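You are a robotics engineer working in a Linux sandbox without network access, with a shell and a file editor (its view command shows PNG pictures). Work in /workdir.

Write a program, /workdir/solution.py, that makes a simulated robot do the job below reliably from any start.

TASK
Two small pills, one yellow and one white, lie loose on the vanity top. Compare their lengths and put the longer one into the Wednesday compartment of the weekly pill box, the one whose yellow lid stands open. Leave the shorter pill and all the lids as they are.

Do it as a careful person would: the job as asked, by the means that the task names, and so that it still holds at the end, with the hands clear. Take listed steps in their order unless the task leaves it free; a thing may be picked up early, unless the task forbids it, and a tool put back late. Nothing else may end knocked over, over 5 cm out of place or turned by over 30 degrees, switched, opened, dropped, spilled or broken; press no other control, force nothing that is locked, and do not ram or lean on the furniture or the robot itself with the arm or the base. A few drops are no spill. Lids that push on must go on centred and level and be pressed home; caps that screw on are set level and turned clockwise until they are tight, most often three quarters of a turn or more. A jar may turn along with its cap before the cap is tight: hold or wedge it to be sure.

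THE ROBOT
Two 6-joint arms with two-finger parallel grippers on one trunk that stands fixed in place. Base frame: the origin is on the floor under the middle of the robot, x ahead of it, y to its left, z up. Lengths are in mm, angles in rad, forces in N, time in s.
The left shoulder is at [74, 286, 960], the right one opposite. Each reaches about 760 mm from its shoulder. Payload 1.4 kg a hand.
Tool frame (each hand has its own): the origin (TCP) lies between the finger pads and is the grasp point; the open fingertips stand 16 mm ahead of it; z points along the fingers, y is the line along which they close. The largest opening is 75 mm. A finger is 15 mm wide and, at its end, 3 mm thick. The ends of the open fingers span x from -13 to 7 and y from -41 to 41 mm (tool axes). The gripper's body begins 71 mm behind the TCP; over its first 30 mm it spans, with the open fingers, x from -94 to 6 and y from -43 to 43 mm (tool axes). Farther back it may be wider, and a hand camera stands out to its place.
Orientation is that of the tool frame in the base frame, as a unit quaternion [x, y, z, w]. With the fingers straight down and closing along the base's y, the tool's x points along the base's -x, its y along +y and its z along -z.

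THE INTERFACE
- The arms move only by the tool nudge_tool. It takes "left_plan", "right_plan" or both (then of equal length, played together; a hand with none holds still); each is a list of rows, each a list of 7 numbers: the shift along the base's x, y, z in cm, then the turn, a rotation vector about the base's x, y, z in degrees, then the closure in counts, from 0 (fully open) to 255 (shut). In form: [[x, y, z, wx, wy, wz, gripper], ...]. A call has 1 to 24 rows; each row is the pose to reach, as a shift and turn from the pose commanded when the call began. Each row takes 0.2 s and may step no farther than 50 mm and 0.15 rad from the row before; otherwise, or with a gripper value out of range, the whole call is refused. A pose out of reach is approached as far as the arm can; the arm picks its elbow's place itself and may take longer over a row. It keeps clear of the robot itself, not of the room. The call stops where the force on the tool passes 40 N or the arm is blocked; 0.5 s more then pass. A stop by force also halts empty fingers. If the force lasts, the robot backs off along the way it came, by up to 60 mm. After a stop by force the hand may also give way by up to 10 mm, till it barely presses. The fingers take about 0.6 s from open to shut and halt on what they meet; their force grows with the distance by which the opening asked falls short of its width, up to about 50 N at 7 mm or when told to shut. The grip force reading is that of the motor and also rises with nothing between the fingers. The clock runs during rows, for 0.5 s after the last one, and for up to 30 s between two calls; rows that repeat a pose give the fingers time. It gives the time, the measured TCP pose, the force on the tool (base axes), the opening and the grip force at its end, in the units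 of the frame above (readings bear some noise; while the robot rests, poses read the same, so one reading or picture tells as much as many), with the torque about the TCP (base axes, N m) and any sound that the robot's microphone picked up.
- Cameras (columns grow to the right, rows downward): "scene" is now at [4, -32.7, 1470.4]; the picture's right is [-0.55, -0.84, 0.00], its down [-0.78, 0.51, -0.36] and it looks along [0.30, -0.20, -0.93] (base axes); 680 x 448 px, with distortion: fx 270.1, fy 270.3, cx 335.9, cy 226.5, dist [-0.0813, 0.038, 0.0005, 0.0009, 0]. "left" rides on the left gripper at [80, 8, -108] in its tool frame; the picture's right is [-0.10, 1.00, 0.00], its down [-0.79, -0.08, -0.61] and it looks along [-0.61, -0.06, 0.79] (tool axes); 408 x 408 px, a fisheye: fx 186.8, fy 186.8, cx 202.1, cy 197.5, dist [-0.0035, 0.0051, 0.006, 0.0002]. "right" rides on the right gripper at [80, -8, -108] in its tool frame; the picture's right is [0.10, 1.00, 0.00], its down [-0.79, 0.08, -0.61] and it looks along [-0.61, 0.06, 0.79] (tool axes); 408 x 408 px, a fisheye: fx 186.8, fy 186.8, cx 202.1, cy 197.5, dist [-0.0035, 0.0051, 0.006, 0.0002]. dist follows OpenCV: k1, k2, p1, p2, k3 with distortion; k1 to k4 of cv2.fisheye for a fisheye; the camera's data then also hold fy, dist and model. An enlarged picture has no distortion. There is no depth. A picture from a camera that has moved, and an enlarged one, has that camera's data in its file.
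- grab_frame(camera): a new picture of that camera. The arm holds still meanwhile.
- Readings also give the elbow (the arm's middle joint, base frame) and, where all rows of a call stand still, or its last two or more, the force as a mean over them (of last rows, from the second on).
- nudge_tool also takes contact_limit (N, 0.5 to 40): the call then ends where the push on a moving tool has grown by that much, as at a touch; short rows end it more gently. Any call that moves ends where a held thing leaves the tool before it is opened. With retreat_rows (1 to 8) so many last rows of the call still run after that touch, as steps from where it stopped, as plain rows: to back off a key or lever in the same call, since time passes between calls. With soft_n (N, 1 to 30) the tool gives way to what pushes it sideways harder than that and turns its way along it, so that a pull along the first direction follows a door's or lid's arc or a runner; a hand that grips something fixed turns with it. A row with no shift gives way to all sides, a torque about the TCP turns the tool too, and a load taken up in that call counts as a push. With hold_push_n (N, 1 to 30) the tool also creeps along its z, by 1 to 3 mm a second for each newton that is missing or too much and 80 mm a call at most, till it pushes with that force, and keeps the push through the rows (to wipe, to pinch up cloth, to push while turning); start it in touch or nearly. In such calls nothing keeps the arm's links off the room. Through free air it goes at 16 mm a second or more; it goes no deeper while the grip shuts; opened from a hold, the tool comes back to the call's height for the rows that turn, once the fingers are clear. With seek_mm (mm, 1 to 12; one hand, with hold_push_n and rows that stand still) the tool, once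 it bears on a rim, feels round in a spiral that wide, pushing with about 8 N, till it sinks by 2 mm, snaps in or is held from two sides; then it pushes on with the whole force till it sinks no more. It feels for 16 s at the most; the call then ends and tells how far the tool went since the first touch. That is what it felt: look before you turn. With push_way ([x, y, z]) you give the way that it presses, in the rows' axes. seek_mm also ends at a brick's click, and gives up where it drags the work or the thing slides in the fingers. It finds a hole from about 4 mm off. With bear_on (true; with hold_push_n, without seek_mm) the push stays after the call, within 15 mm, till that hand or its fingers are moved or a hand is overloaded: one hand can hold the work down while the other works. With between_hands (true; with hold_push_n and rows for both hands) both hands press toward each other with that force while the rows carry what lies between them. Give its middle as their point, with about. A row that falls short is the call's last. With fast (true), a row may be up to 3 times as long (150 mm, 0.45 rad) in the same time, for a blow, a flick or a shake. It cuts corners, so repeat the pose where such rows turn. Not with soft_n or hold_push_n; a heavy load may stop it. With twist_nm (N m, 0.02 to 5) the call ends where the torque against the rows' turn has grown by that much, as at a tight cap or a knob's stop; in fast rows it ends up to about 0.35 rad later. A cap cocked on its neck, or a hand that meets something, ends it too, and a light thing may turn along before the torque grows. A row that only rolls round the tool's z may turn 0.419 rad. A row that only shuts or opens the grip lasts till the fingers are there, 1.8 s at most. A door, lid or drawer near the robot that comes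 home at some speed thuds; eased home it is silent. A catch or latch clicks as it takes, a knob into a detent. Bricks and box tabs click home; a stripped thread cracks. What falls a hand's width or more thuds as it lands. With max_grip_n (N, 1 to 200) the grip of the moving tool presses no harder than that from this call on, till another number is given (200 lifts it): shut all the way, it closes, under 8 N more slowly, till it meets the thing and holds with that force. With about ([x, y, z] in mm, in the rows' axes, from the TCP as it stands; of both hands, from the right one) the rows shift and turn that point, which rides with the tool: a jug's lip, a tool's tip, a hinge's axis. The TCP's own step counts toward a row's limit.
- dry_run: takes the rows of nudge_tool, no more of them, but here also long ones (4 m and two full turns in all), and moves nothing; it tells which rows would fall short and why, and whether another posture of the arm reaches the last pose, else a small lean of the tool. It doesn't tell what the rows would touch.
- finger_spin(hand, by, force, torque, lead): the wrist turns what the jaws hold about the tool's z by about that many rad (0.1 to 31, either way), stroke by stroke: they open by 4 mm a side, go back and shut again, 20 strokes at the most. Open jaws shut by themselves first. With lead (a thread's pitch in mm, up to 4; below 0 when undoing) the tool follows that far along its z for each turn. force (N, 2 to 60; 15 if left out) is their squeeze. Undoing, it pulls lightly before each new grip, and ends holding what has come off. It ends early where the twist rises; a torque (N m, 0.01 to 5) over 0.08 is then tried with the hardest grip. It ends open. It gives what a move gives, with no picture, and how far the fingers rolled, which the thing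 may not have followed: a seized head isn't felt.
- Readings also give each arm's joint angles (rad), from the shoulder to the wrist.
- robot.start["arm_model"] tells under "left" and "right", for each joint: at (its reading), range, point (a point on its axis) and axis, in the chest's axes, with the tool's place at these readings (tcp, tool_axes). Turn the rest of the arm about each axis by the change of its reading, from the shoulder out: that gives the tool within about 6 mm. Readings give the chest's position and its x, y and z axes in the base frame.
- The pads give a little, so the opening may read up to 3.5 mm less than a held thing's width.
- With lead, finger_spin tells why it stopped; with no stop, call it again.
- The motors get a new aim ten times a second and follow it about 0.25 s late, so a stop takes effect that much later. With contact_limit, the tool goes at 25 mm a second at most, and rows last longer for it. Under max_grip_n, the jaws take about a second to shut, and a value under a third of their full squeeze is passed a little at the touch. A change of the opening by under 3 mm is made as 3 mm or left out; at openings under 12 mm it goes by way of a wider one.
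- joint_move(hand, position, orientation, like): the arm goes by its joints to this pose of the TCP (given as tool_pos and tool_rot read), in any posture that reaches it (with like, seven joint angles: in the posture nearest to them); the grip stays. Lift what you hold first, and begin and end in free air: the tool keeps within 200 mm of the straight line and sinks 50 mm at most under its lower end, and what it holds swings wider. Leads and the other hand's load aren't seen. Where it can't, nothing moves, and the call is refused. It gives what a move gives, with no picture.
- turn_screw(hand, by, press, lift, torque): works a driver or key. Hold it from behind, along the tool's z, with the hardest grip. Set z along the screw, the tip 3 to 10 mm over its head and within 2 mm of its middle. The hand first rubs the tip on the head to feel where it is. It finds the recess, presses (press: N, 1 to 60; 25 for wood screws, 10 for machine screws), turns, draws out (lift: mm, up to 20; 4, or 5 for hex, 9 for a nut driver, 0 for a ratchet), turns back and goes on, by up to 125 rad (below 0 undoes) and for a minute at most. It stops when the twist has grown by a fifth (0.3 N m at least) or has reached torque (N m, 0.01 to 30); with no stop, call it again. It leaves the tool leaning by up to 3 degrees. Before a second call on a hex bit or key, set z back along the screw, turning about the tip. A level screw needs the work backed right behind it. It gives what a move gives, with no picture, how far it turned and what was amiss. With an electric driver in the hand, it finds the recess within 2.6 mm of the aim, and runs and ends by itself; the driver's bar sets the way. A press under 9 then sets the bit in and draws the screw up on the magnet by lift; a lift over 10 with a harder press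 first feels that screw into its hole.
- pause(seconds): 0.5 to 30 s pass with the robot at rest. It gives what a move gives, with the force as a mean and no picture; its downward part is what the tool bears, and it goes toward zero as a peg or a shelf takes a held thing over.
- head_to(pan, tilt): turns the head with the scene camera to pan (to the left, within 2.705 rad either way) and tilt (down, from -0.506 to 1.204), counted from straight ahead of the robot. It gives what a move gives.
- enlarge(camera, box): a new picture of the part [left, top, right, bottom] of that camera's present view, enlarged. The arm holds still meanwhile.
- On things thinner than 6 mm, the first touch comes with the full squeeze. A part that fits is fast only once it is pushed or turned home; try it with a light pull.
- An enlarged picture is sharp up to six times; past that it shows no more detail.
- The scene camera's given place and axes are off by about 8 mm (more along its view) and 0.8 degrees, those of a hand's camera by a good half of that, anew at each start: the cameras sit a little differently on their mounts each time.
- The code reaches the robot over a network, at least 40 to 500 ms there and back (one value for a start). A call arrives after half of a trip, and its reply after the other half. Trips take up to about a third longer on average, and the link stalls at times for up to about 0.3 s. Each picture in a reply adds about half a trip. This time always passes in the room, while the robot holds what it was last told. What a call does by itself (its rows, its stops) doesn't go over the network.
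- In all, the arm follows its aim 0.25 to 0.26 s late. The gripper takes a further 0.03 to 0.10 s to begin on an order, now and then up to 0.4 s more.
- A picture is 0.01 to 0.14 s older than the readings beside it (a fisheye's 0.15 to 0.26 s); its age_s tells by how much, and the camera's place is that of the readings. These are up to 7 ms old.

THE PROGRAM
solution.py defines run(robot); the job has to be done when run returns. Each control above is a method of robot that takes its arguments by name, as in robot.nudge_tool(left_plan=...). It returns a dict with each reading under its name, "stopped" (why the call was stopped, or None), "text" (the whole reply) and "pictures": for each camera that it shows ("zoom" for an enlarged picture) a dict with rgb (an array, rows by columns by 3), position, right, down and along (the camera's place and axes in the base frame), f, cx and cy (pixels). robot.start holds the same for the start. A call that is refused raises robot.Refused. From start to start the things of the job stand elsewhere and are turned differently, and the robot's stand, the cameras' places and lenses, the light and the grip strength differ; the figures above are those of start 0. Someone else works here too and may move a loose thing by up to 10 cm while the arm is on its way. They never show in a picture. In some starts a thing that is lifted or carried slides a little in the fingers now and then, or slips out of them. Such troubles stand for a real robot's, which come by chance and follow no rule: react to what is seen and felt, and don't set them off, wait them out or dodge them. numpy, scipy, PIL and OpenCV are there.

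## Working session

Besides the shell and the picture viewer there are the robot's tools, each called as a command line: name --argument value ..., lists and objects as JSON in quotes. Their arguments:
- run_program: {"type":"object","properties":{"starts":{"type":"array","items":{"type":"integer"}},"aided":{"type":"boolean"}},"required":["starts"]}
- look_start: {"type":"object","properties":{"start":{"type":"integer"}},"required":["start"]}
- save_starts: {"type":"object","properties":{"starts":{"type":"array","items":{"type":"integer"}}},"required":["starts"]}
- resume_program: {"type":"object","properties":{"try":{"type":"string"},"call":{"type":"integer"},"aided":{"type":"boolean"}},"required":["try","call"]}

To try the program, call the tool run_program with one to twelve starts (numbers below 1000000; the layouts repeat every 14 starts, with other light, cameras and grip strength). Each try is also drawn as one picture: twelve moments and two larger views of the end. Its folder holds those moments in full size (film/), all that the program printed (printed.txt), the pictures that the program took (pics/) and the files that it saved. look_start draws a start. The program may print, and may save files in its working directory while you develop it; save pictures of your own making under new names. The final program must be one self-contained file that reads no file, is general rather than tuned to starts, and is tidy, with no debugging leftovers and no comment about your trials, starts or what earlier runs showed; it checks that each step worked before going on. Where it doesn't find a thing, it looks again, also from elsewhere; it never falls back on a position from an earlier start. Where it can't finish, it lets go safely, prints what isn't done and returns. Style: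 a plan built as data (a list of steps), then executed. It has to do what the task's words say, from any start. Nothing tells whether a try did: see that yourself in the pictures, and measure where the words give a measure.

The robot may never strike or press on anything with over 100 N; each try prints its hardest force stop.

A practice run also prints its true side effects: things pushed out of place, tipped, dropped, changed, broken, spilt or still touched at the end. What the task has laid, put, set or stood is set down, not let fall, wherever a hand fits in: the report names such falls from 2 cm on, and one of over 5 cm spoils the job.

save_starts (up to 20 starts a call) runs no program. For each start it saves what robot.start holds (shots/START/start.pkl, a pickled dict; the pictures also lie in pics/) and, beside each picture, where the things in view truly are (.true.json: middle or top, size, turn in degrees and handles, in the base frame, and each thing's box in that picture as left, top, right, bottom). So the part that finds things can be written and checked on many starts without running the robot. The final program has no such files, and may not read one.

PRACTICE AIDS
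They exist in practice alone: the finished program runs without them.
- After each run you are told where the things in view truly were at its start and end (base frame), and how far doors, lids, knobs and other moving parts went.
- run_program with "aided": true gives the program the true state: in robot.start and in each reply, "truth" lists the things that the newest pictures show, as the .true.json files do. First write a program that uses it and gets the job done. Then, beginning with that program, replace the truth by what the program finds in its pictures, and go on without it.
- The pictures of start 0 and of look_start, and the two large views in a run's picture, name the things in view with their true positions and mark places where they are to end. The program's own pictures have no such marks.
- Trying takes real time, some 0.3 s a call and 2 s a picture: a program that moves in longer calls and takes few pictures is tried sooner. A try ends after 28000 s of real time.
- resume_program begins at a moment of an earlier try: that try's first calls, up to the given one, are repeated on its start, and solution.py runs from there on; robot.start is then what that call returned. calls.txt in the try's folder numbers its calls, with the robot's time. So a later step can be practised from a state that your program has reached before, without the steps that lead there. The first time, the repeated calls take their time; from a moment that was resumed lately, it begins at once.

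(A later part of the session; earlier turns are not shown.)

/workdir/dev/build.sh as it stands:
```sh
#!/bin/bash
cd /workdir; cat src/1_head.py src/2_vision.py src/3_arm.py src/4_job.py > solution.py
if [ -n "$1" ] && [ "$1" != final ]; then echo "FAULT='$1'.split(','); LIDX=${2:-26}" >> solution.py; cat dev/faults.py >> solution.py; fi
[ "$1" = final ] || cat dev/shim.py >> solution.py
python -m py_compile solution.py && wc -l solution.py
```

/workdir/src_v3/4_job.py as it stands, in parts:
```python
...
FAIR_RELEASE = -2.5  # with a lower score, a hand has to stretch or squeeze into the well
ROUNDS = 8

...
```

run_program --starts '[193422,197861,787974,795297,751359,780651,722067,729390,758682,773328,766005,736713]'

```text
start 193422: the program ran to its end; ended at 136 s after 59 calls; force stops 0; side effects: none; picture: runs/034_start193422/film.png
truly, at the start (base frame, mm): Wednesday well top [445.0, 46.0, 802.0], turned -92.0 degrees; Tuesday lid middle [445.0, 72.0, 824.0], turned to -0.0 degrees (shut 0.0, open 125.0); Thursday lid middle [443.0, 20.0, 824.0], turned to -0.0 degrees (shut 0.0, open 125.0); Monday lid middle [446.0, 98.0, 824.0], turned to -0.0 degrees (shut 0.0, open 125.0); Friday lid middle [443.0, -6.0, 824.0], turned to -0.0 degrees (shut 0.0, open 125.0); Wednesday lid middle [478.0, 45.0, 842.0], turned to 120.0 degrees (shut 0.0, open 125.0); Saturday lid middle [442.0, -32.0, 824.0], turned to -0.0 degrees (shut 0.0, open 125.0); pill box middle [444.0, 20.0, 811.0], turned -92.0 degrees; Sunday lid middle [441.0, -58.0, 824.0], turned to -0.0 degrees (shut 0.0, open 125.0); sponge middle [652.0, 17.0, 816.0]
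truly, at the end (base frame, mm): fish oil capsule middle [449.0, 45.0, 807.0], turned 177.0 degrees; Wednesday well top [445.0, 46.0, 802.0], turned -92.0 degrees; Monday lid middle [446.0, 98.0, 824.0], turned to -0.0 degrees (shut 0.0, open 125.0); vitamin tablet middle [441.0, -85.0, 802.0], turned -84.0 degrees; Tuesday lid middle [445.0, 72.0, 824.0], turned to -0.0 degrees (shut 0.0, open 125.0)
truly, parts that move: Tuesday lid turns from 0 (shut) to 125 (open) degrees: -0 at the start, -0 to -0 on the way, -0 at the end; Thursday lid turns from 0 (shut) to 125 (open) degrees: -0 at the start, -0 to -0 on the way, -0 at the end; Monday lid turns from 0 (shut) to 125 (open) degrees: -0 at the start, -0 to -0 on the way, -0 at the end; Friday lid turns from 0 (shut) to 125 (open) degrees: -0 at the start, -0 to -0 on the way, -0 at the end; Wednesday lid turns from 0 (shut) to 125 (open) degrees: 120 at the start, 120 to 120 on the way, 120 at the end; Saturday lid turns from 0 (shut) to 125 (open) degrees: -0 at the start, -0 to -0 on the way, -0 at the end; Sunday lid turns from 0 (shut) to 125 (open) degrees: -0 at the start, -0 to -0 on the way, -0 at the end; dental drawer slides from 0 (shut) to 380 (open) mm: 0 at the start, 0 to 0 on the way, 0 at the end
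the white pill is 8 mm long, the yellow pill is 15 mm long
done: the yellow pill is in the Wednesday well

start 197861: the program ran to its end; ended at 138 s after 61 calls; force stops 0; side effects: none; picture: runs/034_start197861/film.png
truly, at the start (base frame, mm): Wednesday well top [511.0, 56.0, 802.0], turned -97.0 degrees; Monday lid middle [517.0, 108.0, 824.0], turned to -0.0 degrees (shut 0.0, open 125.0); Tuesday lid middle [514.0, 82.0, 824.0], turned to -0.0 degrees (shut 0.0, open 125.0); Sunday lid middle [497.0, -47.0, 824.0], turned to -0.0 degrees (shut 0.0, open 125.0); Saturday lid middle [501.0, -21.0, 824.0], turned to -0.0 degrees (shut 0.0, open 125.0); Thursday lid middle [507.0, 30.0, 824.0], turned to -0.0 degrees (shut 0.0, open 125.0); Friday lid middle [504.0, 5.0, 824.0], turned to -0.0 degrees (shut 0.0, open 125.0); Wednesday lid middle [544.0, 52.0, 842.0], turned to 120.0 degrees (shut 0.0, open 125.0); pill box middle [508.0, 30.0, 811.0], turned -97.0 degrees
truly, at the end (base frame, mm): fish oil capsule middle [502.0, 57.0, 807.0], turned -174.0 degrees; Wednesday well top [511.0, 56.0, 802.0], turned -97.0 degrees; Monday lid middle [517.0, 108.0, 824.0], turned to -0.0 degrees (shut 0.0, open 125.0)
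truly, parts that move: Monday lid turns from 0 (shut) to 125 (open) degrees: -0 at the start, -0 to -0 on the way, -0 at the end; Tuesday lid turns from 0 (shut) to 125 (open) degrees: -0 at the start, -0 to -0 on the way, -0 at the end; Sunday lid turns from 0 (shut) to 125 (open) degrees: -0 at the start, -0 to -0 on the way, -0 at the end; Saturday lid turns from 0 (shut) to 125 (open) degrees: -0 at the start, -0 to -0 on the way, -0 at the end; Thursday lid turns from 0 (shut) to 125 (open) degrees: -0 at the start, -0 to -0 on the way, -0 at the end; Friday lid turns from 0 (shut) to 125 (open) degrees: -0 at the start, -0 to -0 on the way, -0 at the end; Wednesday lid turns from 0 (shut) to 125 (open) degrees: 120 at the start, 120 to 120 on the way, 120 at the end; grooming drawer slides from 0 (shut) to 380 (open) mm: 0 at the start, 0 to 0 on the way, 0 at the end
the white pill is 8 mm long, the yellow pill is 15 mm long
done: the yellow pill is in the Wednesday well

start 787974: the program ran to its end; ended at 852 s after 340 calls; force stops 0; side effects: none; picture: runs/034_start787974/film.png
truly, at the start (base frame, mm): Wednesday well top [445.0, 46.0, 802.0], turned -92.0 degrees; Tuesday lid middle [445.0, 72.0, 824.0], turned to -0.0 degrees (shut 0.0, open 125.0); Thursday lid middle [443.0, 20.0, 824.0], turned to -0.0 degrees (shut 0.0, open 125.0); Monday lid middle [446.0, 98.0, 824.0], turned to -0.0 degrees (shut 0.0, open 125.0); Friday lid middle [443.0, -6.0, 824.0], turned to -0.0 degrees (shut 0.0, open 125.0); Wednesday lid middle [478.0, 45.0, 842.0], turned to 120.0 degrees (shut 0.0, open 125.0); Saturday lid middle [442.0, -32.0, 824.0], turned to -0.0 degrees (shut 0.0, open 125.0); pill box middle [444.0, 20.0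, 811.0], turned -92.0 degrees; Sunday lid middle [441.0, -58.0, 824.0], turned to -0.0 degrees (shut 0.0, open 125.0); nail brush middle [677.0, -231.0, 817.0], turned -76.0 degrees; sponge middle [652.0, 17.0, 816.0]; toothbrush middle [718.0, -142.0, 808.0], turned 11.0 degrees; toothbrush middle [714.0, -102.0, 808.0], turned -2.0 degrees
truly, at the end (base frame, mm): fish oil capsule middle [482.0, -113.0, 803.0], turned -159.0 degrees; Wednesday well top [445.0, 46.0, 802.0], turned -92.0 degrees; Monday lid middle [446.0, 98.0, 824.0], turned to -0.0 degrees (shut 0.0, open 125.0); vitamin tablet middle [441.0, -85.0, 802.0], turned -84.0 degrees; Tuesday lid middle [445.0, 72.0, 824.0], turned to -0.0 degrees (shut 0.0, open 125.0); Sunday lid middle [441.0, -58.0, 824.0], turned to -0.0 degrees (shut 0.0, open 125.0)
truly, parts that move: Tuesday lid turns from 0 (shut) to 125 (open) degrees: -0 at the start, -0 to -0 on the way, -0 at the end; Thursday lid turns from 0 (shut) to 125 (open) degrees: -0 at the start, -0 to -0 on the way, -0 at the end; Monday lid turns from 0 (shut) to 125 (open) degrees: -0 at the start, -0 to -0 on the way, -0 at the end; Friday lid turns from 0 (shut) to 125 (open) degrees: -0 at the start, -0 to -0 on the way, -0 at the end; Wednesday lid turns from 0 (shut) to 125 (open) degrees: 120 at the start, 120 to 120 on the way, 120 at the end; Saturday lid turns from 0 (shut) to 125 (open) degrees: -0 at the start, -0 to -0 on the way, -0 at the end; Sunday lid turns from 0 (shut) to 125 (open) degrees: -0 at the start, -0 to -0 on the way, -0 at the end; dental drawer slides from 0 (shut) to 380 (open) mm: 0 at the start, 0 to 0 on the way, 0 at the end
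the white pill is 8 mm long, the yellow pill is 16 mm long
could not pick it up: the fingertips do not get down beside the pill
could not pick it up: the fingertips do not get down beside the pill
could not pick it up: the fingertips do not get down beside the pill
could not pick it up: the fingertips do not get down beside the pill
could not pick it up: the fingertips do not get down beside the pill
could not pick it up: the fingertips do not get down beside the pill
could not pick it up: the fingertips do not get down beside the pill
could not pick it up: the fingertips do not get down beside the pill
not done: the longer pill has not been seen in the Wednesday well

start 795297: the program ran to its end; ended at 153 s after 66 calls; force stops 0; side effects: none; picture: runs/034_start795297/film.png
truly, at the start (base frame, mm): Wednesday well top [511.0, 56.0, 802.0], turned -97.0 degrees; Sunday lid middle [497.0, -47.0, 824.0], turned to -0.0 degrees (shut 0.0, open 125.0); Monday lid middle [517.0, 108.0, 824.0], turned to -0.0 degrees (shut 0.0, open 125.0); Saturday lid middle [501.0, -21.0, 824.0], turned to -0.0 degrees (shut 0.0, open 125.0); Tuesday lid middle [514.0, 82.0, 824.0], turned to -0.0 degrees (shut 0.0, open 125.0); Friday lid middle [504.0, 5.0, 824.0], turned to -0.0 degrees (shut 0.0, open 125.0); Thursday lid middle [507.0, 30.0, 824.0], turned to -0.0 degrees (shut 0.0, open 125.0); Wednesday lid middle [544.0, 52.0, 842.0], turned to 120.0 degrees (shut 0.0, open 125.0); pill box middle [508.0, 30.0, 811.0], turned -97.0 degrees
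truly, at the end (base frame, mm): fish oil capsule middle [509.0, 56.0, 807.0], turned -7.0 degrees; Wednesday well top [511.0, 56.0, 802.0], turned -97.0 degrees; Monday lid middle [517.0, 108.0, 824.0], turned to -0.0 degrees (shut 0.0, open 125.0)
truly, parts that move: Sunday lid turns from 0 (shut) to 125 (open) degrees: -0 at the start, -0 to -0 on the way, -0 at the end; Monday lid turns from 0 (shut) to 125 (open) degrees: -0 at the start, -0 to -0 on the way, -0 at the end; Saturday lid turns from 0 (shut) to 125 (open) degrees: -0 at the start, -0 to -0 on the way, -0 at the end; Tuesday lid turns from 0 (shut) to 125 (open) degrees: -0 at the start, -0 to -0 on the way, -0 at the end; Friday lid turns from 0 (shut) to 125 (open) degrees: -0 at the start, -0 to -0 on the way, -0 at the end; Thursday lid turns from 0 (shut) to 125 (open) degrees: -0 at the start, -0 to -0 on the way, -0 at the end; Wednesday lid turns from 0 (shut) to 125 (open) degrees: 120 at the start, 120 to 120 on the way, 120 at the end; grooming drawer slides from 0 (shut) to 380 (open) mm: 0 at the start, 0 to 0 on the way, 0 at the end
the white pill is 9 mm long, the yellow pill is 15 mm long
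done: the yellow pill is in the Wednesday well

start 751359: the program ran to its end; ended at 275 s after 115 calls; force stops 0; side effects: none; picture: runs/034_start751359/film.png
truly, at the start (base frame, mm): Wednesday well top [600.0, -31.0, 802.0], turned 115.0 degrees; Wednesday lid middle [570.0, -45.0, 842.0], turned to 120.0 degrees (shut 0.0, open 125.0); Sunday lid middle [557.0, 64.0, 824.0], turned to -0.0 degrees (shut 0.0, open 125.0); Saturday lid middle [568.0, 40.0, 824.0], turned to -0.0 degrees (shut 0.0, open 125.0); Friday lid middle [579.0, 17.0, 824.0], turned to -0.0 degrees (shut 0.0, open 125.0); Thursday lid middle [590.0, -7.0, 824.0], turned to -0.0 degrees (shut 0.0, open 125.0); pill box middle [589.0, -7.0, 811.0], turned 115.0 degrees; Tuesday lid middle [612.0, -54.0, 824.0], turned to -0.0 degrees (shut 0.0, open 125.0); Monday lid middle [623.0, -78.0, 824.0], turned to -0.0 degrees (shut 0.0, open 125.0)
truly, at the end (base frame, mm): fish oil capsule middle [606.0, -27.0, 807.0], turned 25.0 degrees; Wednesday well top [600.0, -31.0, 802.0], turned 115.0 degrees
truly, parts that move: Wednesday lid turns from 0 (shut) to 125 (open) degrees: 120 at the start, 120 to 120 on the way, 120 at the end; Sunday lid turns from 0 (shut) to 125 (open) degrees: -0 at the start, -0 to -0 on the way, -0 at the end; Saturday lid turns from 0 (shut) to 125 (open) degrees: -0 at the start, -0 to -0 on the way, -0 at the end; Friday lid turns from 0 (shut) to 125 (open) degrees: -0 at the start, -0 to -0 on the way, -0 at the end; Thursday lid turns from 0 (shut) to 125 (open) degrees: -0 at the start, -0 to -0 on the way, -0 at the end; Tuesday lid turns from 0 (shut) to 125 (open) degrees: -0 at the start, -0 to -0 on the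 way, -0 at the end; Monday lid turns from 0 (shut) to 125 (open) degrees: -0 at the start, -0 to -0 on the way, -0 at the end; grooming drawer slides from 0 (shut) to 380 (open) mm: 0 at the start, 0 to 0 on the way, 0 at the end
the white pill is 8 mm long, the yellow pill is 16 mm long
could not carry it to the Wednesday well: that is a stretch for the left hand, which passes the pill to the other
done: the yellow pill is in the Wednesday well

start 780651: the program ran to its end; ended at 157 s after 65 calls; force stops 0; side effects: none; picture: runs/034_start780651/film.png
truly, at the start (base frame, mm): Wednesday well top [498.0, -131.0, 802.0], turned 105.0 degrees; Wednesday lid middle [466.0, -139.0, 842.0], turned to 120.0 degrees (shut 0.0, open 125.0); Monday lid middle [512.0, -181.0, 824.0], turned to -0.0 degrees (shut 0.0, open 125.0); Tuesday lid middle [505.0, -156.0, 824.0], turned to -0.0 degrees (shut 0.0, open 125.0); Thursday lid middle [492.0, -106.0, 824.0], turned to -0.0 degrees (shut 0.0, open 125.0); pill box middle [491.0, -106.0, 811.0], turned 105.0 degrees; Friday lid middle [485.0, -81.0, 824.0], turned to -0.0 degrees (shut 0.0, open 125.0); Saturday lid middle [479.0, -55.0, 824.0], turned to -0.0 degrees (shut 0.0, open 125.0); Sunday lid middle [472.0, -30.0, 824.0], turned to -0.0 degrees (shut 0.0, open 125.0); nail brush middle [610.0, -345.0, 817.0], turned -88.0 degrees; toothbrush middle [668.0, -265.0, 808.0], turned -1.0 degrees; toothbrush middle [673.0, -226.0, 808.0], turned -14.0 degrees
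truly, at the end (base frame, mm): fish oil capsule middle [498.0, -132.0, 807.0], turned 14.0 degrees; Wednesday well top [498.0, -131.0, 802.0], turned 105.0 degrees; vitamin tablet middle [409.0, -153.0, 802.0], turned -96.0 degrees; Wednesday lid middle [466.0, -140.0, 842.0], turned to 120.0 degrees (shut 0.0, open 125.0); Monday lid middle [512.0, -181.0, 824.0], turned to -0.0 degrees (shut 0.0, open 125.0); Tuesday lid middle [505.0, -156.0, 824.0], turned to -0.0 degrees (shut 0.0, open 125.0); nail brush middle [610.0, -345.0, 817.0], turned -88.0 degrees; Thursday lid middle [492.0, -106.0, 824.0], turned to -0.0 degrees (shut 0.0, open 125.0); pill box middle [491.0, -106.0, 811.0], turned 105.0 degrees; dental drawer middle [499.0, -423.0, 650.0], slid to 0.0 (shut 0.0, open 380.0)
truly, parts that move: Wednesday lid turns from 0 (shut) to 125 (open) degrees: 120 at the start, 120 to 120 on the way, 120 at the end; Monday lid turns from 0 (shut) to 125 (open) degrees: -0 at the start, -0 to -0 on the way, -0 at the end; Tuesday lid turns from 0 (shut) to 125 (open) degrees: -0 at the start, -0 to -0 on the way, -0 at the end; Thursday lid turns from 0 (shut) to 125 (open) degrees: -0 at the start, -0 to -0 on the way, -0 at the end; Friday lid turns from 0 (shut) to 125 (open) degrees: -0 at the start, -0 to -0 on the way, -0 at the end; Saturday lid turns from 0 (shut) to 125 (open) degrees: -0 at the start, -0 to -0 on the way, -0 at the end; Sunday lid turns from 0 (shut) to 125 (open) degrees: -0 at the start, -0 to -0 on the way, -0 at the end; dental drawer slides from 0 (shut) to 380 (open) mm: 0 at the start, 0 to 0 on the way, 0 at the end
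the white pill is 8 mm long, the yellow pill is 15 mm long
done: the yellow pill is in the Wednesday well

start 722067: the program ran to its end; ended at 152 s after 64 calls; force stops 0; side effects: none; picture: runs/034_start722067/film.png
truly, at the start (base frame, mm): Wednesday well top [536.0, -164.0, 802.0], turned -99.0 degrees; Sunday lid middle [520.0, -266.0, 824.0], turned to -0.0 degrees (shut 0.0, open 125.0); Saturday lid middle [523.0, -241.0, 824.0], turned to -0.0 degrees (shut 0.0, open 125.0); Friday lid middle [527.0, -215.0, 824.0], turned to -0.0 degrees (shut 0.0, open 125.0); Thursday lid middle [531.0, -189.0, 824.0], turned to -0.0 degrees (shut 0.0, open 125.0); pill box middle [532.0, -190.0, 811.0], turned -99.0 degrees; Tuesday lid middle [539.0, -138.0, 824.0], turned to -0.0 degrees (shut 0.0, open 125.0); Wednesday lid middle [568.0, -169.0, 842.0], turned to 120.0 degrees (shut 0.0, open 125.0); Monday lid middle [543.0, -112.0, 824.0], turned to -0.0 degrees (shut 0.0, open 125.0); nail brush middle [678.0, -304.0, 817.0], turned -85.0 degrees; toothbrush middle [732.0, -221.0, 808.0], turned 2.0 degrees
truly, at the end (base frame, mm): fish oil capsule middle [534.0, -164.0, 807.0], turned -10.0 degrees; Wednesday well top [536.0, -164.0, 802.0], turned -99.0 degrees; Sunday lid middle [520.0, -267.0, 824.0], turned to -0.0 degrees (shut 0.0, open 125.0); Saturday lid middle [523.0, -241.0, 824.0], turned to -0.0 degrees (shut 0.0, open 125.0); Friday lid middle [527.0, -215.0, 824.0], turned to -0.0 degrees (shut 0.0, open 125.0); Thursday lid middle [531.0, -190.0, 824.0], turned to -0.0 degrees (shut 0.0, open 125.0); vitamin tablet middle [466.0, -123.0, 802.0], turned -93.0 degrees; pill box middle [532.0, -190.0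, 811.0], turned -99.0 degrees; Wednesday lid middle [568.0, -169.0, 842.0], turned to 120.0 degrees (shut 0.0, open 125.0); Tuesday lid middle [539.0, -138.0, 824.0], turned to -0.0 degrees (shut 0.0, open 125.0)
truly, parts that move: Sunday lid turns from 0 (shut) to 125 (open) degrees: -0 at the start, -0 to -0 on the way, -0 at the end; Saturday lid turns from 0 (shut) to 125 (open) degrees: -0 at the start, -0 to -0 on the way, -0 at the end; Friday lid turns from 0 (shut) to 125 (open) degrees: -0 at the start, -0 to -0 on the way, -0 at the end; Thursday lid turns from 0 (shut) to 125 (open) degrees: -0 at the start, -0 to -0 on the way, -0 at the end; Tuesday lid turns from 0 (shut) to 125 (open) degrees: -0 at the start, -0 to -0 on the way, -0 at the end; Wednesday lid turns from 0 (shut) to 125 (open) degrees: 120 at the start, 120 to 120 on the way, 120 at the end; Monday lid turns from 0 (shut) to 125 (open) degrees: -0 at the start, -0 to -0 on the way, -0 at the end; dental drawer slides from 0 (shut) to 380 (open) mm: 0 at the start, 0 to 0 on the way, 0 at the end
the white pill is 8 mm long, the yellow pill is 15 mm long
done: the yellow pill is in the Wednesday well

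start 729390: the program ran to its end; ended at 136 s after 60 calls; force stops 0; side effects: none; picture: runs/034_start729390/film.png
truly, at the start (base frame, mm): Wednesday well top [450.0, -106.0, 802.0], turned 78.0 degrees; Sunday lid middle [473.0, -4.0, 824.0], turned to -0.0 degrees (shut 0.0, open 125.0); Saturday lid middle [467.0, -30.0, 824.0], turned to -0.0 degrees (shut 0.0, open 125.0); Friday lid middle [462.0, -55.0, 824.0], turned to -0.0 degrees (shut 0.0, open 125.0); Thursday lid middle [456.0, -81.0, 824.0], turned to -0.0 degrees (shut 0.0, open 125.0); Monday lid middle [440.0, -157.0, 824.0], turned to -0.0 degrees (shut 0.0, open 125.0); pill box middle [455.0, -81.0, 811.0], turned 78.0 degrees; Tuesday lid middle [445.0, -132.0, 824.0], turned to -0.0 degrees (shut 0.0, open 125.0); nail brush middle [581.0, -380.0, 817.0], turned -89.0 degrees; toothbrush middle [641.0, -302.0, 808.0], turned -2.0 degrees; sponge middle [610.0, -132.0, 816.0]; toothbrush middle [645.0, -262.0, 808.0], turned -15.0 degrees; grooming drawer middle [527.0, 29.0, 650.0], slid to 0.0 (shut 0.0, open 380.0); dental drawer middle [469.0, -458.0, 650.0], slid to 0.0 (shut 0.0, open 380.0)
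truly, at the end (base frame, mm): fish oil capsule middle [447.0, -112.0, 807.0], turned 164.0 degrees; Wednesday well top [450.0, -106.0, 802.0], turned 78.0 degrees; vitamin tablet middle [382.0, -186.0, 802.0], turned -97.0 degrees; Monday lid middle [440.0, -157.0, 824.0], turned to -0.0 degrees (shut 0.0, open 125.0); nail brush middle [581.0, -380.0, 817.0], turned -89.0 degrees; Tuesday lid middle [445.0, -132.0, 824.0], turned to -0.0 degrees (shut 0.0, open 125.0); Wednesday lid middle [418.0, -99.0, 842.0], turned to 120.0 degrees (shut 0.0, open 125.0); dental drawer middle [469.0, -458.0, 650.0], slid to 0.0 (shut 0.0, open 380.0); Thursday lid middle [456.0, -81.0, 824.0], turned to -0.0 degrees (shut 0.0, open 125.0)
truly, parts that move: Sunday lid turns from 0 (shut) to 125 (open) degrees: -0 at the start, -0 to -0 on the way, -0 at the end; Saturday lid turns from 0 (shut) to 125 (open) degrees: -0 at the start, -0 to -0 on the way, -0 at the end; Friday lid turns from 0 (shut) to 125 (open) degrees: -0 at the start, -0 to -0 on the way, -0 at the end; Thursday lid turns from 0 (shut) to 125 (open) degrees: -0 at the start, -0 to -0 on the way, -0 at the end; Monday lid turns from 0 (shut) to 125 (open) degrees: -0 at the start, -0 to -0 on the way, -0 at the end; Tuesday lid turns from 0 (shut) to 125 (open) degrees: -0 at the start, -0 to -0 on the way, -0 at the end; grooming drawer slides from 0 (shut) to 380 (open) mm: 0 at the start, 0 to 0 on the way, 0 at the end; dental drawer slides from 0 (shut) to 380 (open) mm: 0 at the start, 0 to 0 on the way, 0 at the end
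the white pill is 8 mm long, the yellow pill is 15 mm long
done: the yellow pill is in the Wednesday well

start 758682: the program ran to its end; ended at 137 s after 58 calls; force stops 0; side effects: none; picture: runs/034_start758682/film.png
truly, at the start (base frame, mm): Wednesday well top [485.0, -89.0, 802.0], turned -98.0 degrees; Sunday lid middle [469.0, -192.0, 824.0], turned to -0.0 degrees (shut 0.0, open 125.0); Saturday lid middle [473.0, -166.0, 824.0], turned to -0.0 degrees (shut 0.0, open 125.0); Friday lid middle [476.0, -140.0, 824.0], turned to -0.0 degrees (shut 0.0, open 125.0); Thursday lid middle [480.0, -115.0, 824.0], turned to -0.0 degrees (shut 0.0, open 125.0); pill box middle [481.0, -115.0, 811.0], turned -98.0 degrees; Wednesday lid middle [517.0, -94.0, 842.0], turned to 120.0 degrees (shut 0.0, open 125.0); Tuesday lid middle [487.0, -63.0, 824.0], turned to -0.0 degrees (shut 0.0, open 125.0); Monday lid middle [491.0, -37.0, 824.0], turned to -0.0 degrees (shut 0.0, open 125.0); nail brush middle [640.0, -253.0, 817.0], turned -79.0 degrees; sponge middle [626.0, -3.0, 816.0]; toothbrush middle [685.0, -165.0, 808.0], turned 8.0 degrees; grooming drawer middle [516.0, 141.0, 650.0], slid to 0.0 (shut 0.0, open 380.0)
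truly, at the end (base frame, mm): fish oil capsule middle [483.0, -86.0, 807.0], turned -8.0 degrees; Wednesday well top [485.0, -88.0, 802.0], turned -98.0 degrees; Sunday lid middle [469.0, -191.0, 824.0], turned to -0.0 degrees (shut 0.0, open 125.0); Saturday lid middle [473.0, -165.0, 824.0], turned to -0.0 degrees (shut 0.0, open 125.0); Friday lid middle [476.0, -139.0, 824.0], turned to -0.0 degrees (shut 0.0, open 125.0); vitamin tablet middle [411.0, -96.0, 802.0], turned -87.0 degrees; Thursday lid middle [480.0, -113.0, 824.0], turned to -0.0 degrees (shut 0.0, open 125.0); pill box middle [481.0, -114.0, 811.0], turned -98.0 degrees
truly, parts that move: Sunday lid turns from 0 (shut) to 125 (open) degrees: -0 at the start, -0 to -0 on the way, -0 at the end; Saturday lid turns from 0 (shut) to 125 (open) degrees: -0 at the start, -0 to -0 on the way, -0 at the end; Friday lid turns from 0 (shut) to 125 (open) degrees: -0 at the start, -0 to -0 on the way, -0 at the end; Thursday lid turns from 0 (shut) to 125 (open) degrees: -0 at the start, -0 to -0 on the way, -0 at the end; Wednesday lid turns from 0 (shut) to 125 (open) degrees: 120 at the start, 120 to 120 on the way, 120 at the end; Tuesday lid turns from 0 (shut) to 125 (open) degrees: -0 at the start, -0 to -0 on the way, -0 at the end; Monday lid turns from 0 (shut) to 125 (open) degrees: -0 at the start, -0 to -0 on the way, -0 at the end; grooming drawer slides from 0 (shut) to 380 (open) mm: 0 at the start, 0 to 0 on the way, 0 at the end
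the white pill is 8 mm long, the yellow pill is 15 mm long
done: the yellow pill is in the Wednesday well

start 773328: the program ran to its end; ended at 155 s after 57 calls; force stops 0; side effects: none; picture: runs/034_start773328/film.png
truly, at the start (base frame, mm): Wednesday well top [412.0, -50.0, 802.0], turned 179.0 degrees; Sunday lid middle [308.0, -46.0, 824.0], turned to -0.0 degrees (shut 0.0, open 125.0); Saturday lid middle [334.0, -47.0, 824.0], turned to -0.0 degrees (shut 0.0, open 125.0); Friday lid middle [360.0, -48.0, 824.0], turned to -0.0 degrees (shut 0.0, open 125.0); Wednesday lid middle [411.0, -82.0, 842.0], turned to 120.0 degrees (shut 0.0, open 125.0); Thursday lid middle [386.0, -48.0, 824.0], turned to -0.0 degrees (shut 0.0, open 125.0); pill box middle [386.0, -49.0, 811.0], turned 179.0 degrees; Tuesday lid middle [438.0, -50.0, 824.0], turned to -0.0 degrees (shut 0.0, open 125.0); Monday lid middle [464.0, -50.0, 824.0], turned to -0.0 degrees (shut 0.0, open 125.0); nail brush middle [604.0, -283.0, 817.0], turned -86.0 degrees; toothbrush middle [661.0, -202.0, 808.0], turned 1.0 degrees; toothbrush middle [663.0, -162.0, 808.0], turned -12.0 degrees; sponge middle [623.0, -34.0, 816.0]; dental drawer middle [496.0, -365.0, 650.0], slid to 0.0 (shut 0.0, open 380.0)
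truly, at the end (base frame, mm): fish oil capsule middle [411.0, -54.0, 807.0], turned 173.0 degrees; Wednesday well top [412.0, -50.0, 802.0], turned 179.0 degrees; vitamin tablet middle [398.0, -97.0, 802.0], turned -94.0 degrees; Wednesday lid middle [411.0, -82.0, 842.0], turned to 120.0 degrees (shut 0.0, open 125.0); Sunday lid middle [308.0, -46.0, 824.0], turned to -0.0 degrees (shut 0.0, open 125.0); Saturday lid middle [334.0, -47.0, 824.0], turned to -0.0 degrees (shut 0.0, open 125.0); Friday lid middle [360.0, -48.0, 824.0], turned to -0.0 degrees (shut 0.0, open 125.0); Thursday lid middle [386.0, -48.0, 824.0], turned to -0.0 degrees (shut 0.0, open 125.0); nail brush middle [604.0, -283.0, 817.0], turned -86.0 degrees; pill box middle [386.0, -49.0, 811.0], turned 179.0 degrees; dental drawer middle [496.0, -365.0, 650.0], slid to 0.0 (shut 0.0, open 380.0)
truly, parts that move: Sunday lid turns from 0 (shut) to 125 (open) degrees: -0 at the start, -0 to -0 on the way, -0 at the end; Saturday lid turns from 0 (shut) to 125 (open) degrees: -0 at the start, -0 to -0 on the way, -0 at the end; Friday lid turns from 0 (shut) to 125 (open) degrees: -0 at the start, -0 to -0 on the way, -0 at the end; Wednesday lid turns from 0 (shut) to 125 (open) degrees: 120 at the start, 120 to 120 on the way, 120 at the end; Thursday lid turns from 0 (shut) to 125 (open) degrees: -0 at the start, -0 to -0 on the way, -0 at the end; Tuesday lid turns from 0 (shut) to 125 (open) degrees: -0 at the start, -0 to -0 on the way, -0 at the end; Monday lid turns from 0 (shut) to 125 (open) degrees: -0 at the start, -0 to -0 on the way, -0 at the end; dental drawer slides from 0 (shut) to 380 (open) mm: 0 at the start, 0 to 0 on the way, 0 at the end
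the white pill is 8 mm long, the yellow pill is 15 mm long
done: the yellow pill is in the Wednesday well

start 766005: the program ran to its end; ended at 160 s after 70 calls; force stops 0; side effects: none; picture: runs/034_start766005/film.png
truly, at the start (base frame, mm): Wednesday well top [499.0, 6.0, 802.0], turned 176.0 degrees; Sunday lid middle [395.0, 13.0, 824.0], turned to -0.0 degrees (shut 0.0, open 125.0); Saturday lid middle [421.0, 12.0, 824.0], turned to -0.0 degrees (shut 0.0, open 125.0); Friday lid middle [447.0, 10.0, 824.0], turned to -0.0 degrees (shut 0.0, open 125.0); Wednesday lid middle [496.0, -27.0, 842.0], turned to 120.0 degrees (shut 0.0, open 125.0); Thursday lid middle [473.0, 8.0, 824.0], turned to -0.0 degrees (shut 0.0, open 125.0); pill box middle [473.0, 7.0, 811.0], turned 176.0 degrees; Tuesday lid middle [525.0, 5.0, 824.0], turned to -0.0 degrees (shut 0.0, open 125.0); Monday lid middle [550.0, 3.0, 824.0], turned to -0.0 degrees (shut 0.0, open 125.0); sponge middle [666.0, -24.0, 816.0]; nail brush middle [674.0, -274.0, 817.0], turned -80.0 degrees
truly, at the end (base frame, mm): fish oil capsule middle [503.0, 3.0, 807.0], turned 169.0 degrees; Wednesday well top [499.0, 6.0, 802.0], turned 176.0 degrees; vitamin tablet middle [449.0, -111.0, 802.0], turned -88.0 degrees
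truly, parts that move: Sunday lid turns from 0 (shut) to 125 (open) degrees: -0 at the start, -0 to -0 on the way, -0 at the end; Saturday lid turns from 0 (shut) to 125 (open) degrees: -0 at the start, -0 to -0 on the way, -0 at the end; Friday lid turns from 0 (shut) to 125 (open) degrees: -0 at the start, -0 to -0 on the way, -0 at the end; Wednesday lid turns from 0 (shut) to 125 (open) degrees: 120 at the start, 120 to 120 on the way, 120 at the end; Thursday lid turns from 0 (shut) to 125 (open) degrees: -0 at the start, -0 to -0 on the way, -0 at the end; Tuesday lid turns from 0 (shut) to 125 (open) degrees: -0 at the start, -0 to -0 on the way, -0 at the end; Monday lid turns from 0 (shut) to 125 (open) degrees: -0 at the start, -0 to -0 on the way, -0 at the end; dental drawer slides from 0 (shut) to 380 (open) mm: 0 at the start, 0 to 0 on the way, 0 at the end
the white pill is 8 mm long, the yellow pill is 15 mm long
done: the yellow pill is in the Wednesday well

start 736713: the program ran to its end; ended at 150 s after 64 calls; force stops 0; side effects: none; picture: runs/034_start736713/film.png
truly, at the start (base frame, mm): Wednesday well top [490.0, -5.0, 802.0], turned 1.0 degrees; Monday lid middle [438.0, -7.0, 824.0], turned to -0.0 degrees (shut 0.0, open 125.0); Tuesday lid middle [464.0, -6.0, 824.0], turned to -0.0 degrees (shut 0.0, open 125.0); Wednesday lid middle [489.0, 28.0, 842.0], turned to 120.0 degrees (shut 0.0, open 125.0); Thursday lid middle [516.0, -5.0, 824.0], turned to -0.0 degrees (shut 0.0, open 125.0); pill box middle [516.0, -4.0, 811.0], turned 1.0 degrees; Friday lid middle [542.0, -4.0, 824.0], turned to -0.0 degrees (shut 0.0, open 125.0); Saturday lid middle [568.0, -4.0, 824.0], turned to -0.0 degrees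 (shut 0.0, open 125.0); Sunday lid middle [594.0, -3.0, 824.0], turned to -0.0 degrees (shut 0.0, open 125.0); sponge middle [681.0, -42.0, 816.0]
truly, at the end (base frame, mm): fish oil capsule middle [486.0, -14.0, 807.0], turned -105.0 degrees; Wednesday well top [489.0, -5.0, 802.0], turned 1.0 degrees; vitamin tablet middle [463.0, -127.0, 802.0], turned -88.0 degrees
truly, parts that move: Monday lid turns from 0 (shut) to 125 (open) degrees: -0 at the start, -0 to -0 on the way, -0 at the end; Tuesday lid turns from 0 (shut) to 125 (open) degrees: -0 at the start, -0 to -0 on the way, -0 at the end; Wednesday lid turns from 0 (shut) to 125 (open) degrees: 120 at the start, 120 to 120 on the way, 120 at the end; Thursday lid turns from 0 (shut) to 125 (open) degrees: -0 at the start, -0 to -0 on the way, -0 at the end; Friday lid turns from 0 (shut) to 125 (open) degrees: -0 at the start, -0 to -0 on the way, -0 at the end; Saturday lid turns from 0 (shut) to 125 (open) degrees: -0 at the start, -0 to -0 on the way, -0 at the end; Sunday lid turns from 0 (shut) to 125 (open) degrees: -0 at the start, -0 to -0 on the way, -0 at the end; dental drawer slides from 0 (shut) to 380 (open) mm: 0 at the start, 0 to 0 on the way, 0 at the end
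the white pill is 8 mm long, the yellow pill is 16 mm long
done: the yellow pill is in the Wednesday well
```

View /workdir/runs/033_start171227/film.png

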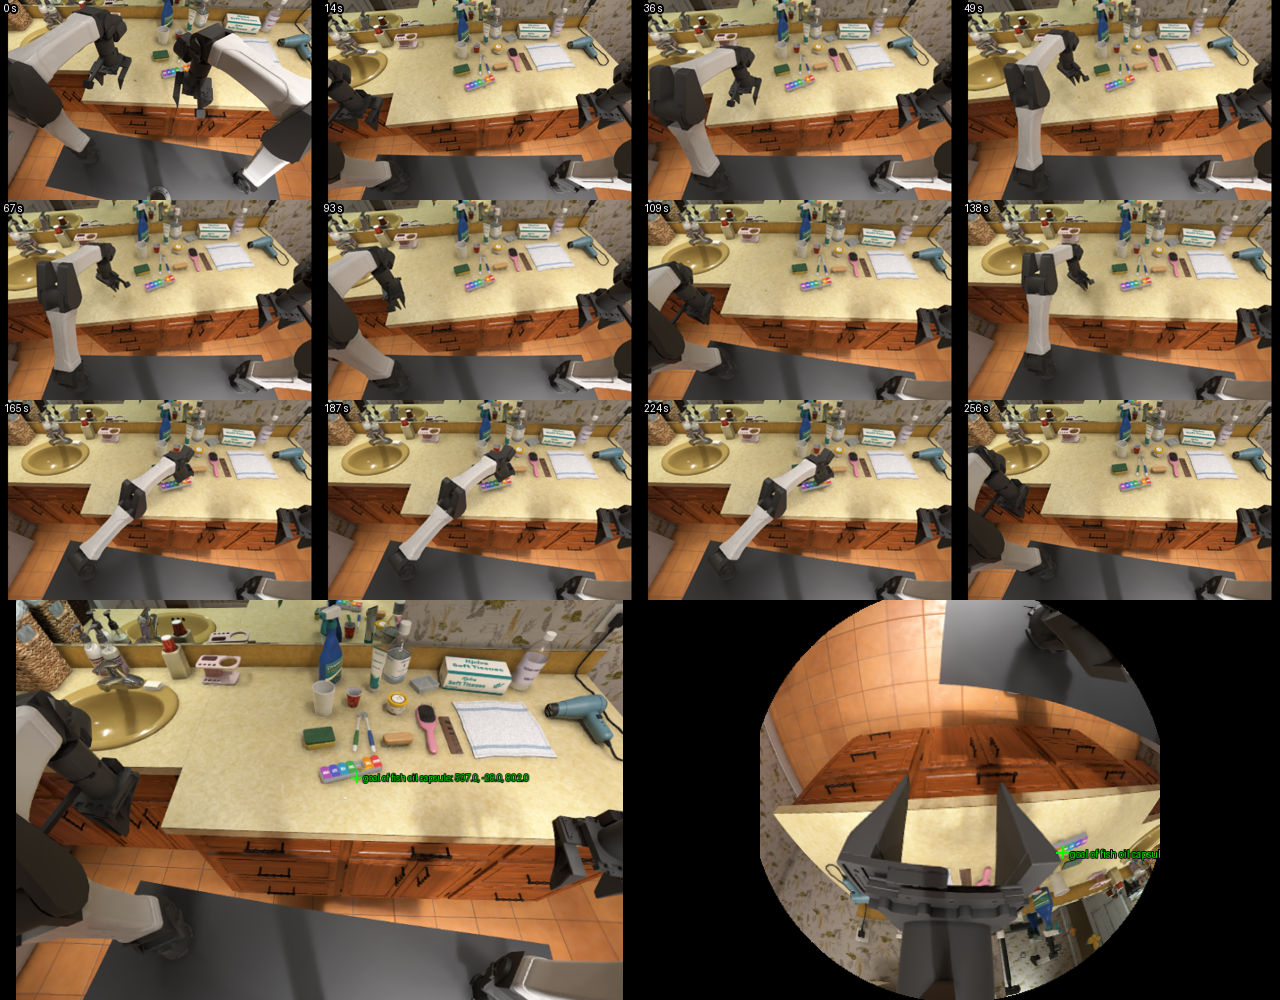

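```bash
cd /workdir; sed -i 's/^ROUNDS = 8/ROUNDS = 8/' src/4_job.py; dev/build.sh; echo "ROUNDS = 2" >> solution.py
```

```text
1238 solution.py
```

run_program --starts '[787974,171227]'

```text
start 787974: the program ran to its end; ended at 228 s after 92 calls; force stops 0; side effects: none; picture: runs/035_start787974/film.png
truly, at the start (base frame, mm): Wednesday well top [445.0, 46.0, 802.0], turned -92.0 degrees; Tuesday lid middle [445.0, 72.0, 824.0], turned to -0.0 degrees (shut 0.0, open 125.0); Thursday lid middle [443.0, 20.0, 824.0], turned to -0.0 degrees (shut 0.0, open 125.0); Monday lid middle [446.0, 98.0, 824.0], turned to -0.0 degrees (shut 0.0, open 125.0); Friday lid middle [443.0, -6.0, 824.0], turned to -0.0 degrees (shut 0.0, open 125.0); Wednesday lid middle [478.0, 45.0, 842.0], turned to 120.0 degrees (shut 0.0, open 125.0); Saturday lid middle [442.0, -32.0, 824.0], turned to -0.0 degrees (shut 0.0, open 125.0); pill box middle [444.0, 20.0, 811.0], turned -92.0 degrees; Sunday lid middle [441.0, -58.0, 824.0], turned to -0.0 degrees (shut 0.0, open 125.0); nail brush middle [677.0, -231.0, 817.0], turned -76.0 degrees; sponge middle [652.0, 17.0, 816.0]; toothbrush middle [718.0, -142.0, 808.0], turned 11.0 degrees; toothbrush middle [714.0, -102.0, 808.0], turned -2.0 degrees
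truly, at the end (base frame, mm): fish oil capsule middle [426.0, -137.0, 803.0], turned -158.0 degrees; Wednesday well top [445.0, 46.0, 802.0], turned -92.0 degrees; Monday lid middle [446.0, 98.0, 824.0], turned to -0.0 degrees (shut 0.0, open 125.0); vitamin tablet middle [441.0, -85.0, 802.0], turned -84.0 degrees; Tuesday lid middle [445.0, 72.0, 824.0], turned to -0.0 degrees (shut 0.0, open 125.0); Sunday lid middle [441.0, -58.0, 824.0], turned to -0.0 degrees (shut 0.0, open 125.0)
truly, parts that move: Tuesday lid turns from 0 (shut) to 125 (open) degrees: -0 at the start, -0 to -0 on the way, -0 at the end; Thursday lid turns from 0 (shut) to 125 (open) degrees: -0 at the start, -0 to -0 on the way, -0 at the end; Monday lid turns from 0 (shut) to 125 (open) degrees: -0 at the start, -0 to -0 on the way, -0 at the end; Friday lid turns from 0 (shut) to 125 (open) degrees: -0 at the start, -0 to -0 on the way, -0 at the end; Wednesday lid turns from 0 (shut) to 125 (open) degrees: 120 at the start, 120 to 120 on the way, 120 at the end; Saturday lid turns from 0 (shut) to 125 (open) degrees: -0 at the start, -0 to -0 on the way, -0 at the end; Sunday lid turns from 0 (shut) to 125 (open) degrees: -0 at the start, -0 to -0 on the way, -0 at the end; dental drawer slides from 0 (shut) to 380 (open) mm: 0 at the start, 0 to 0 on the way, 0 at the end
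the white pill is 8 mm long, the yellow pill is 15 mm long
could not pick it up: the fingertips do not get down beside the pill
could not pick it up: the fingertips do not get down beside the pill
not done: the longer pill has not been seen in the Wednesday well

start 171227: the program ran to its end; ended at 447 s after 175 calls; force stops 0; side effects: none; picture: runs/035_start171227/film.png
truly, at the start (base frame, mm): Wednesday well top [600.0, -31.0, 802.0], turned 115.0 degrees; Wednesday lid middle [570.0, -45.0, 842.0], turned to 120.0 degrees (shut 0.0, open 125.0); Sunday lid middle [557.0, 64.0, 824.0], turned to -0.0 degrees (shut 0.0, open 125.0); Saturday lid middle [568.0, 40.0, 824.0], turned to -0.0 degrees (shut 0.0, open 125.0); Friday lid middle [579.0, 16.0, 824.0], turned to -0.0 degrees (shut 0.0, open 125.0); Thursday lid middle [590.0, -7.0, 824.0], turned to -0.0 degrees (shut 0.0, open 125.0); pill box middle [589.0, -8.0, 811.0], turned 115.0 degrees; Tuesday lid middle [612.0, -54.0, 824.0], turned to -0.0 degrees (shut 0.0, open 125.0); Monday lid middle [623.0, -78.0, 824.0], turned to -0.0 degrees (shut 0.0, open 125.0)
truly, at the end (base frame, mm): fish oil capsule middle [420.0, 6.0, 803.0], turned 57.0 degrees; Wednesday well top [597.0, -30.0, 802.0], turned 114.0 degrees
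truly, parts that move: Wednesday lid turns from 0 (shut) to 125 (open) degrees: 120 at the start, 120 to 120 on the way, 120 at the end; Sunday lid turns from 0 (shut) to 125 (open) degrees: -0 at the start, -0 to -0 on the way, -0 at the end; Saturday lid turns from 0 (shut) to 125 (open) degrees: -0 at the start, -0 to -0 on the way, -0 at the end; Friday lid turns from 0 (shut) to 125 (open) degrees: -0 at the start, -0 to -0 on the way, -0 at the end; Thursday lid turns from 0 (shut) to 125 (open) degrees: -0 at the start, -0 to -0 on the way, -0 at the end; Tuesday lid turns from 0 (shut) to 125 (open) degrees: -0 at the start, -0 to -0 on the way, -0 at the end; Monday lid turns from 0 (shut) to 125 (open) degrees: -0 at the start, -0 to -0 on the way, -0 at the end; grooming drawer slides from 0 (shut) to 380 (open) mm: 0 at the start, 0 to 0 on the way, 0 at the end
the white pill is 8 mm long, the yellow pill is 16 mm long
could not carry it to the Wednesday well: that is a stretch for the left hand, which passes the pill to the other
could not carry it to the Wednesday well: the hand does not settle over the well
not done: the longer pill has not been seen in the Wednesday well
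```

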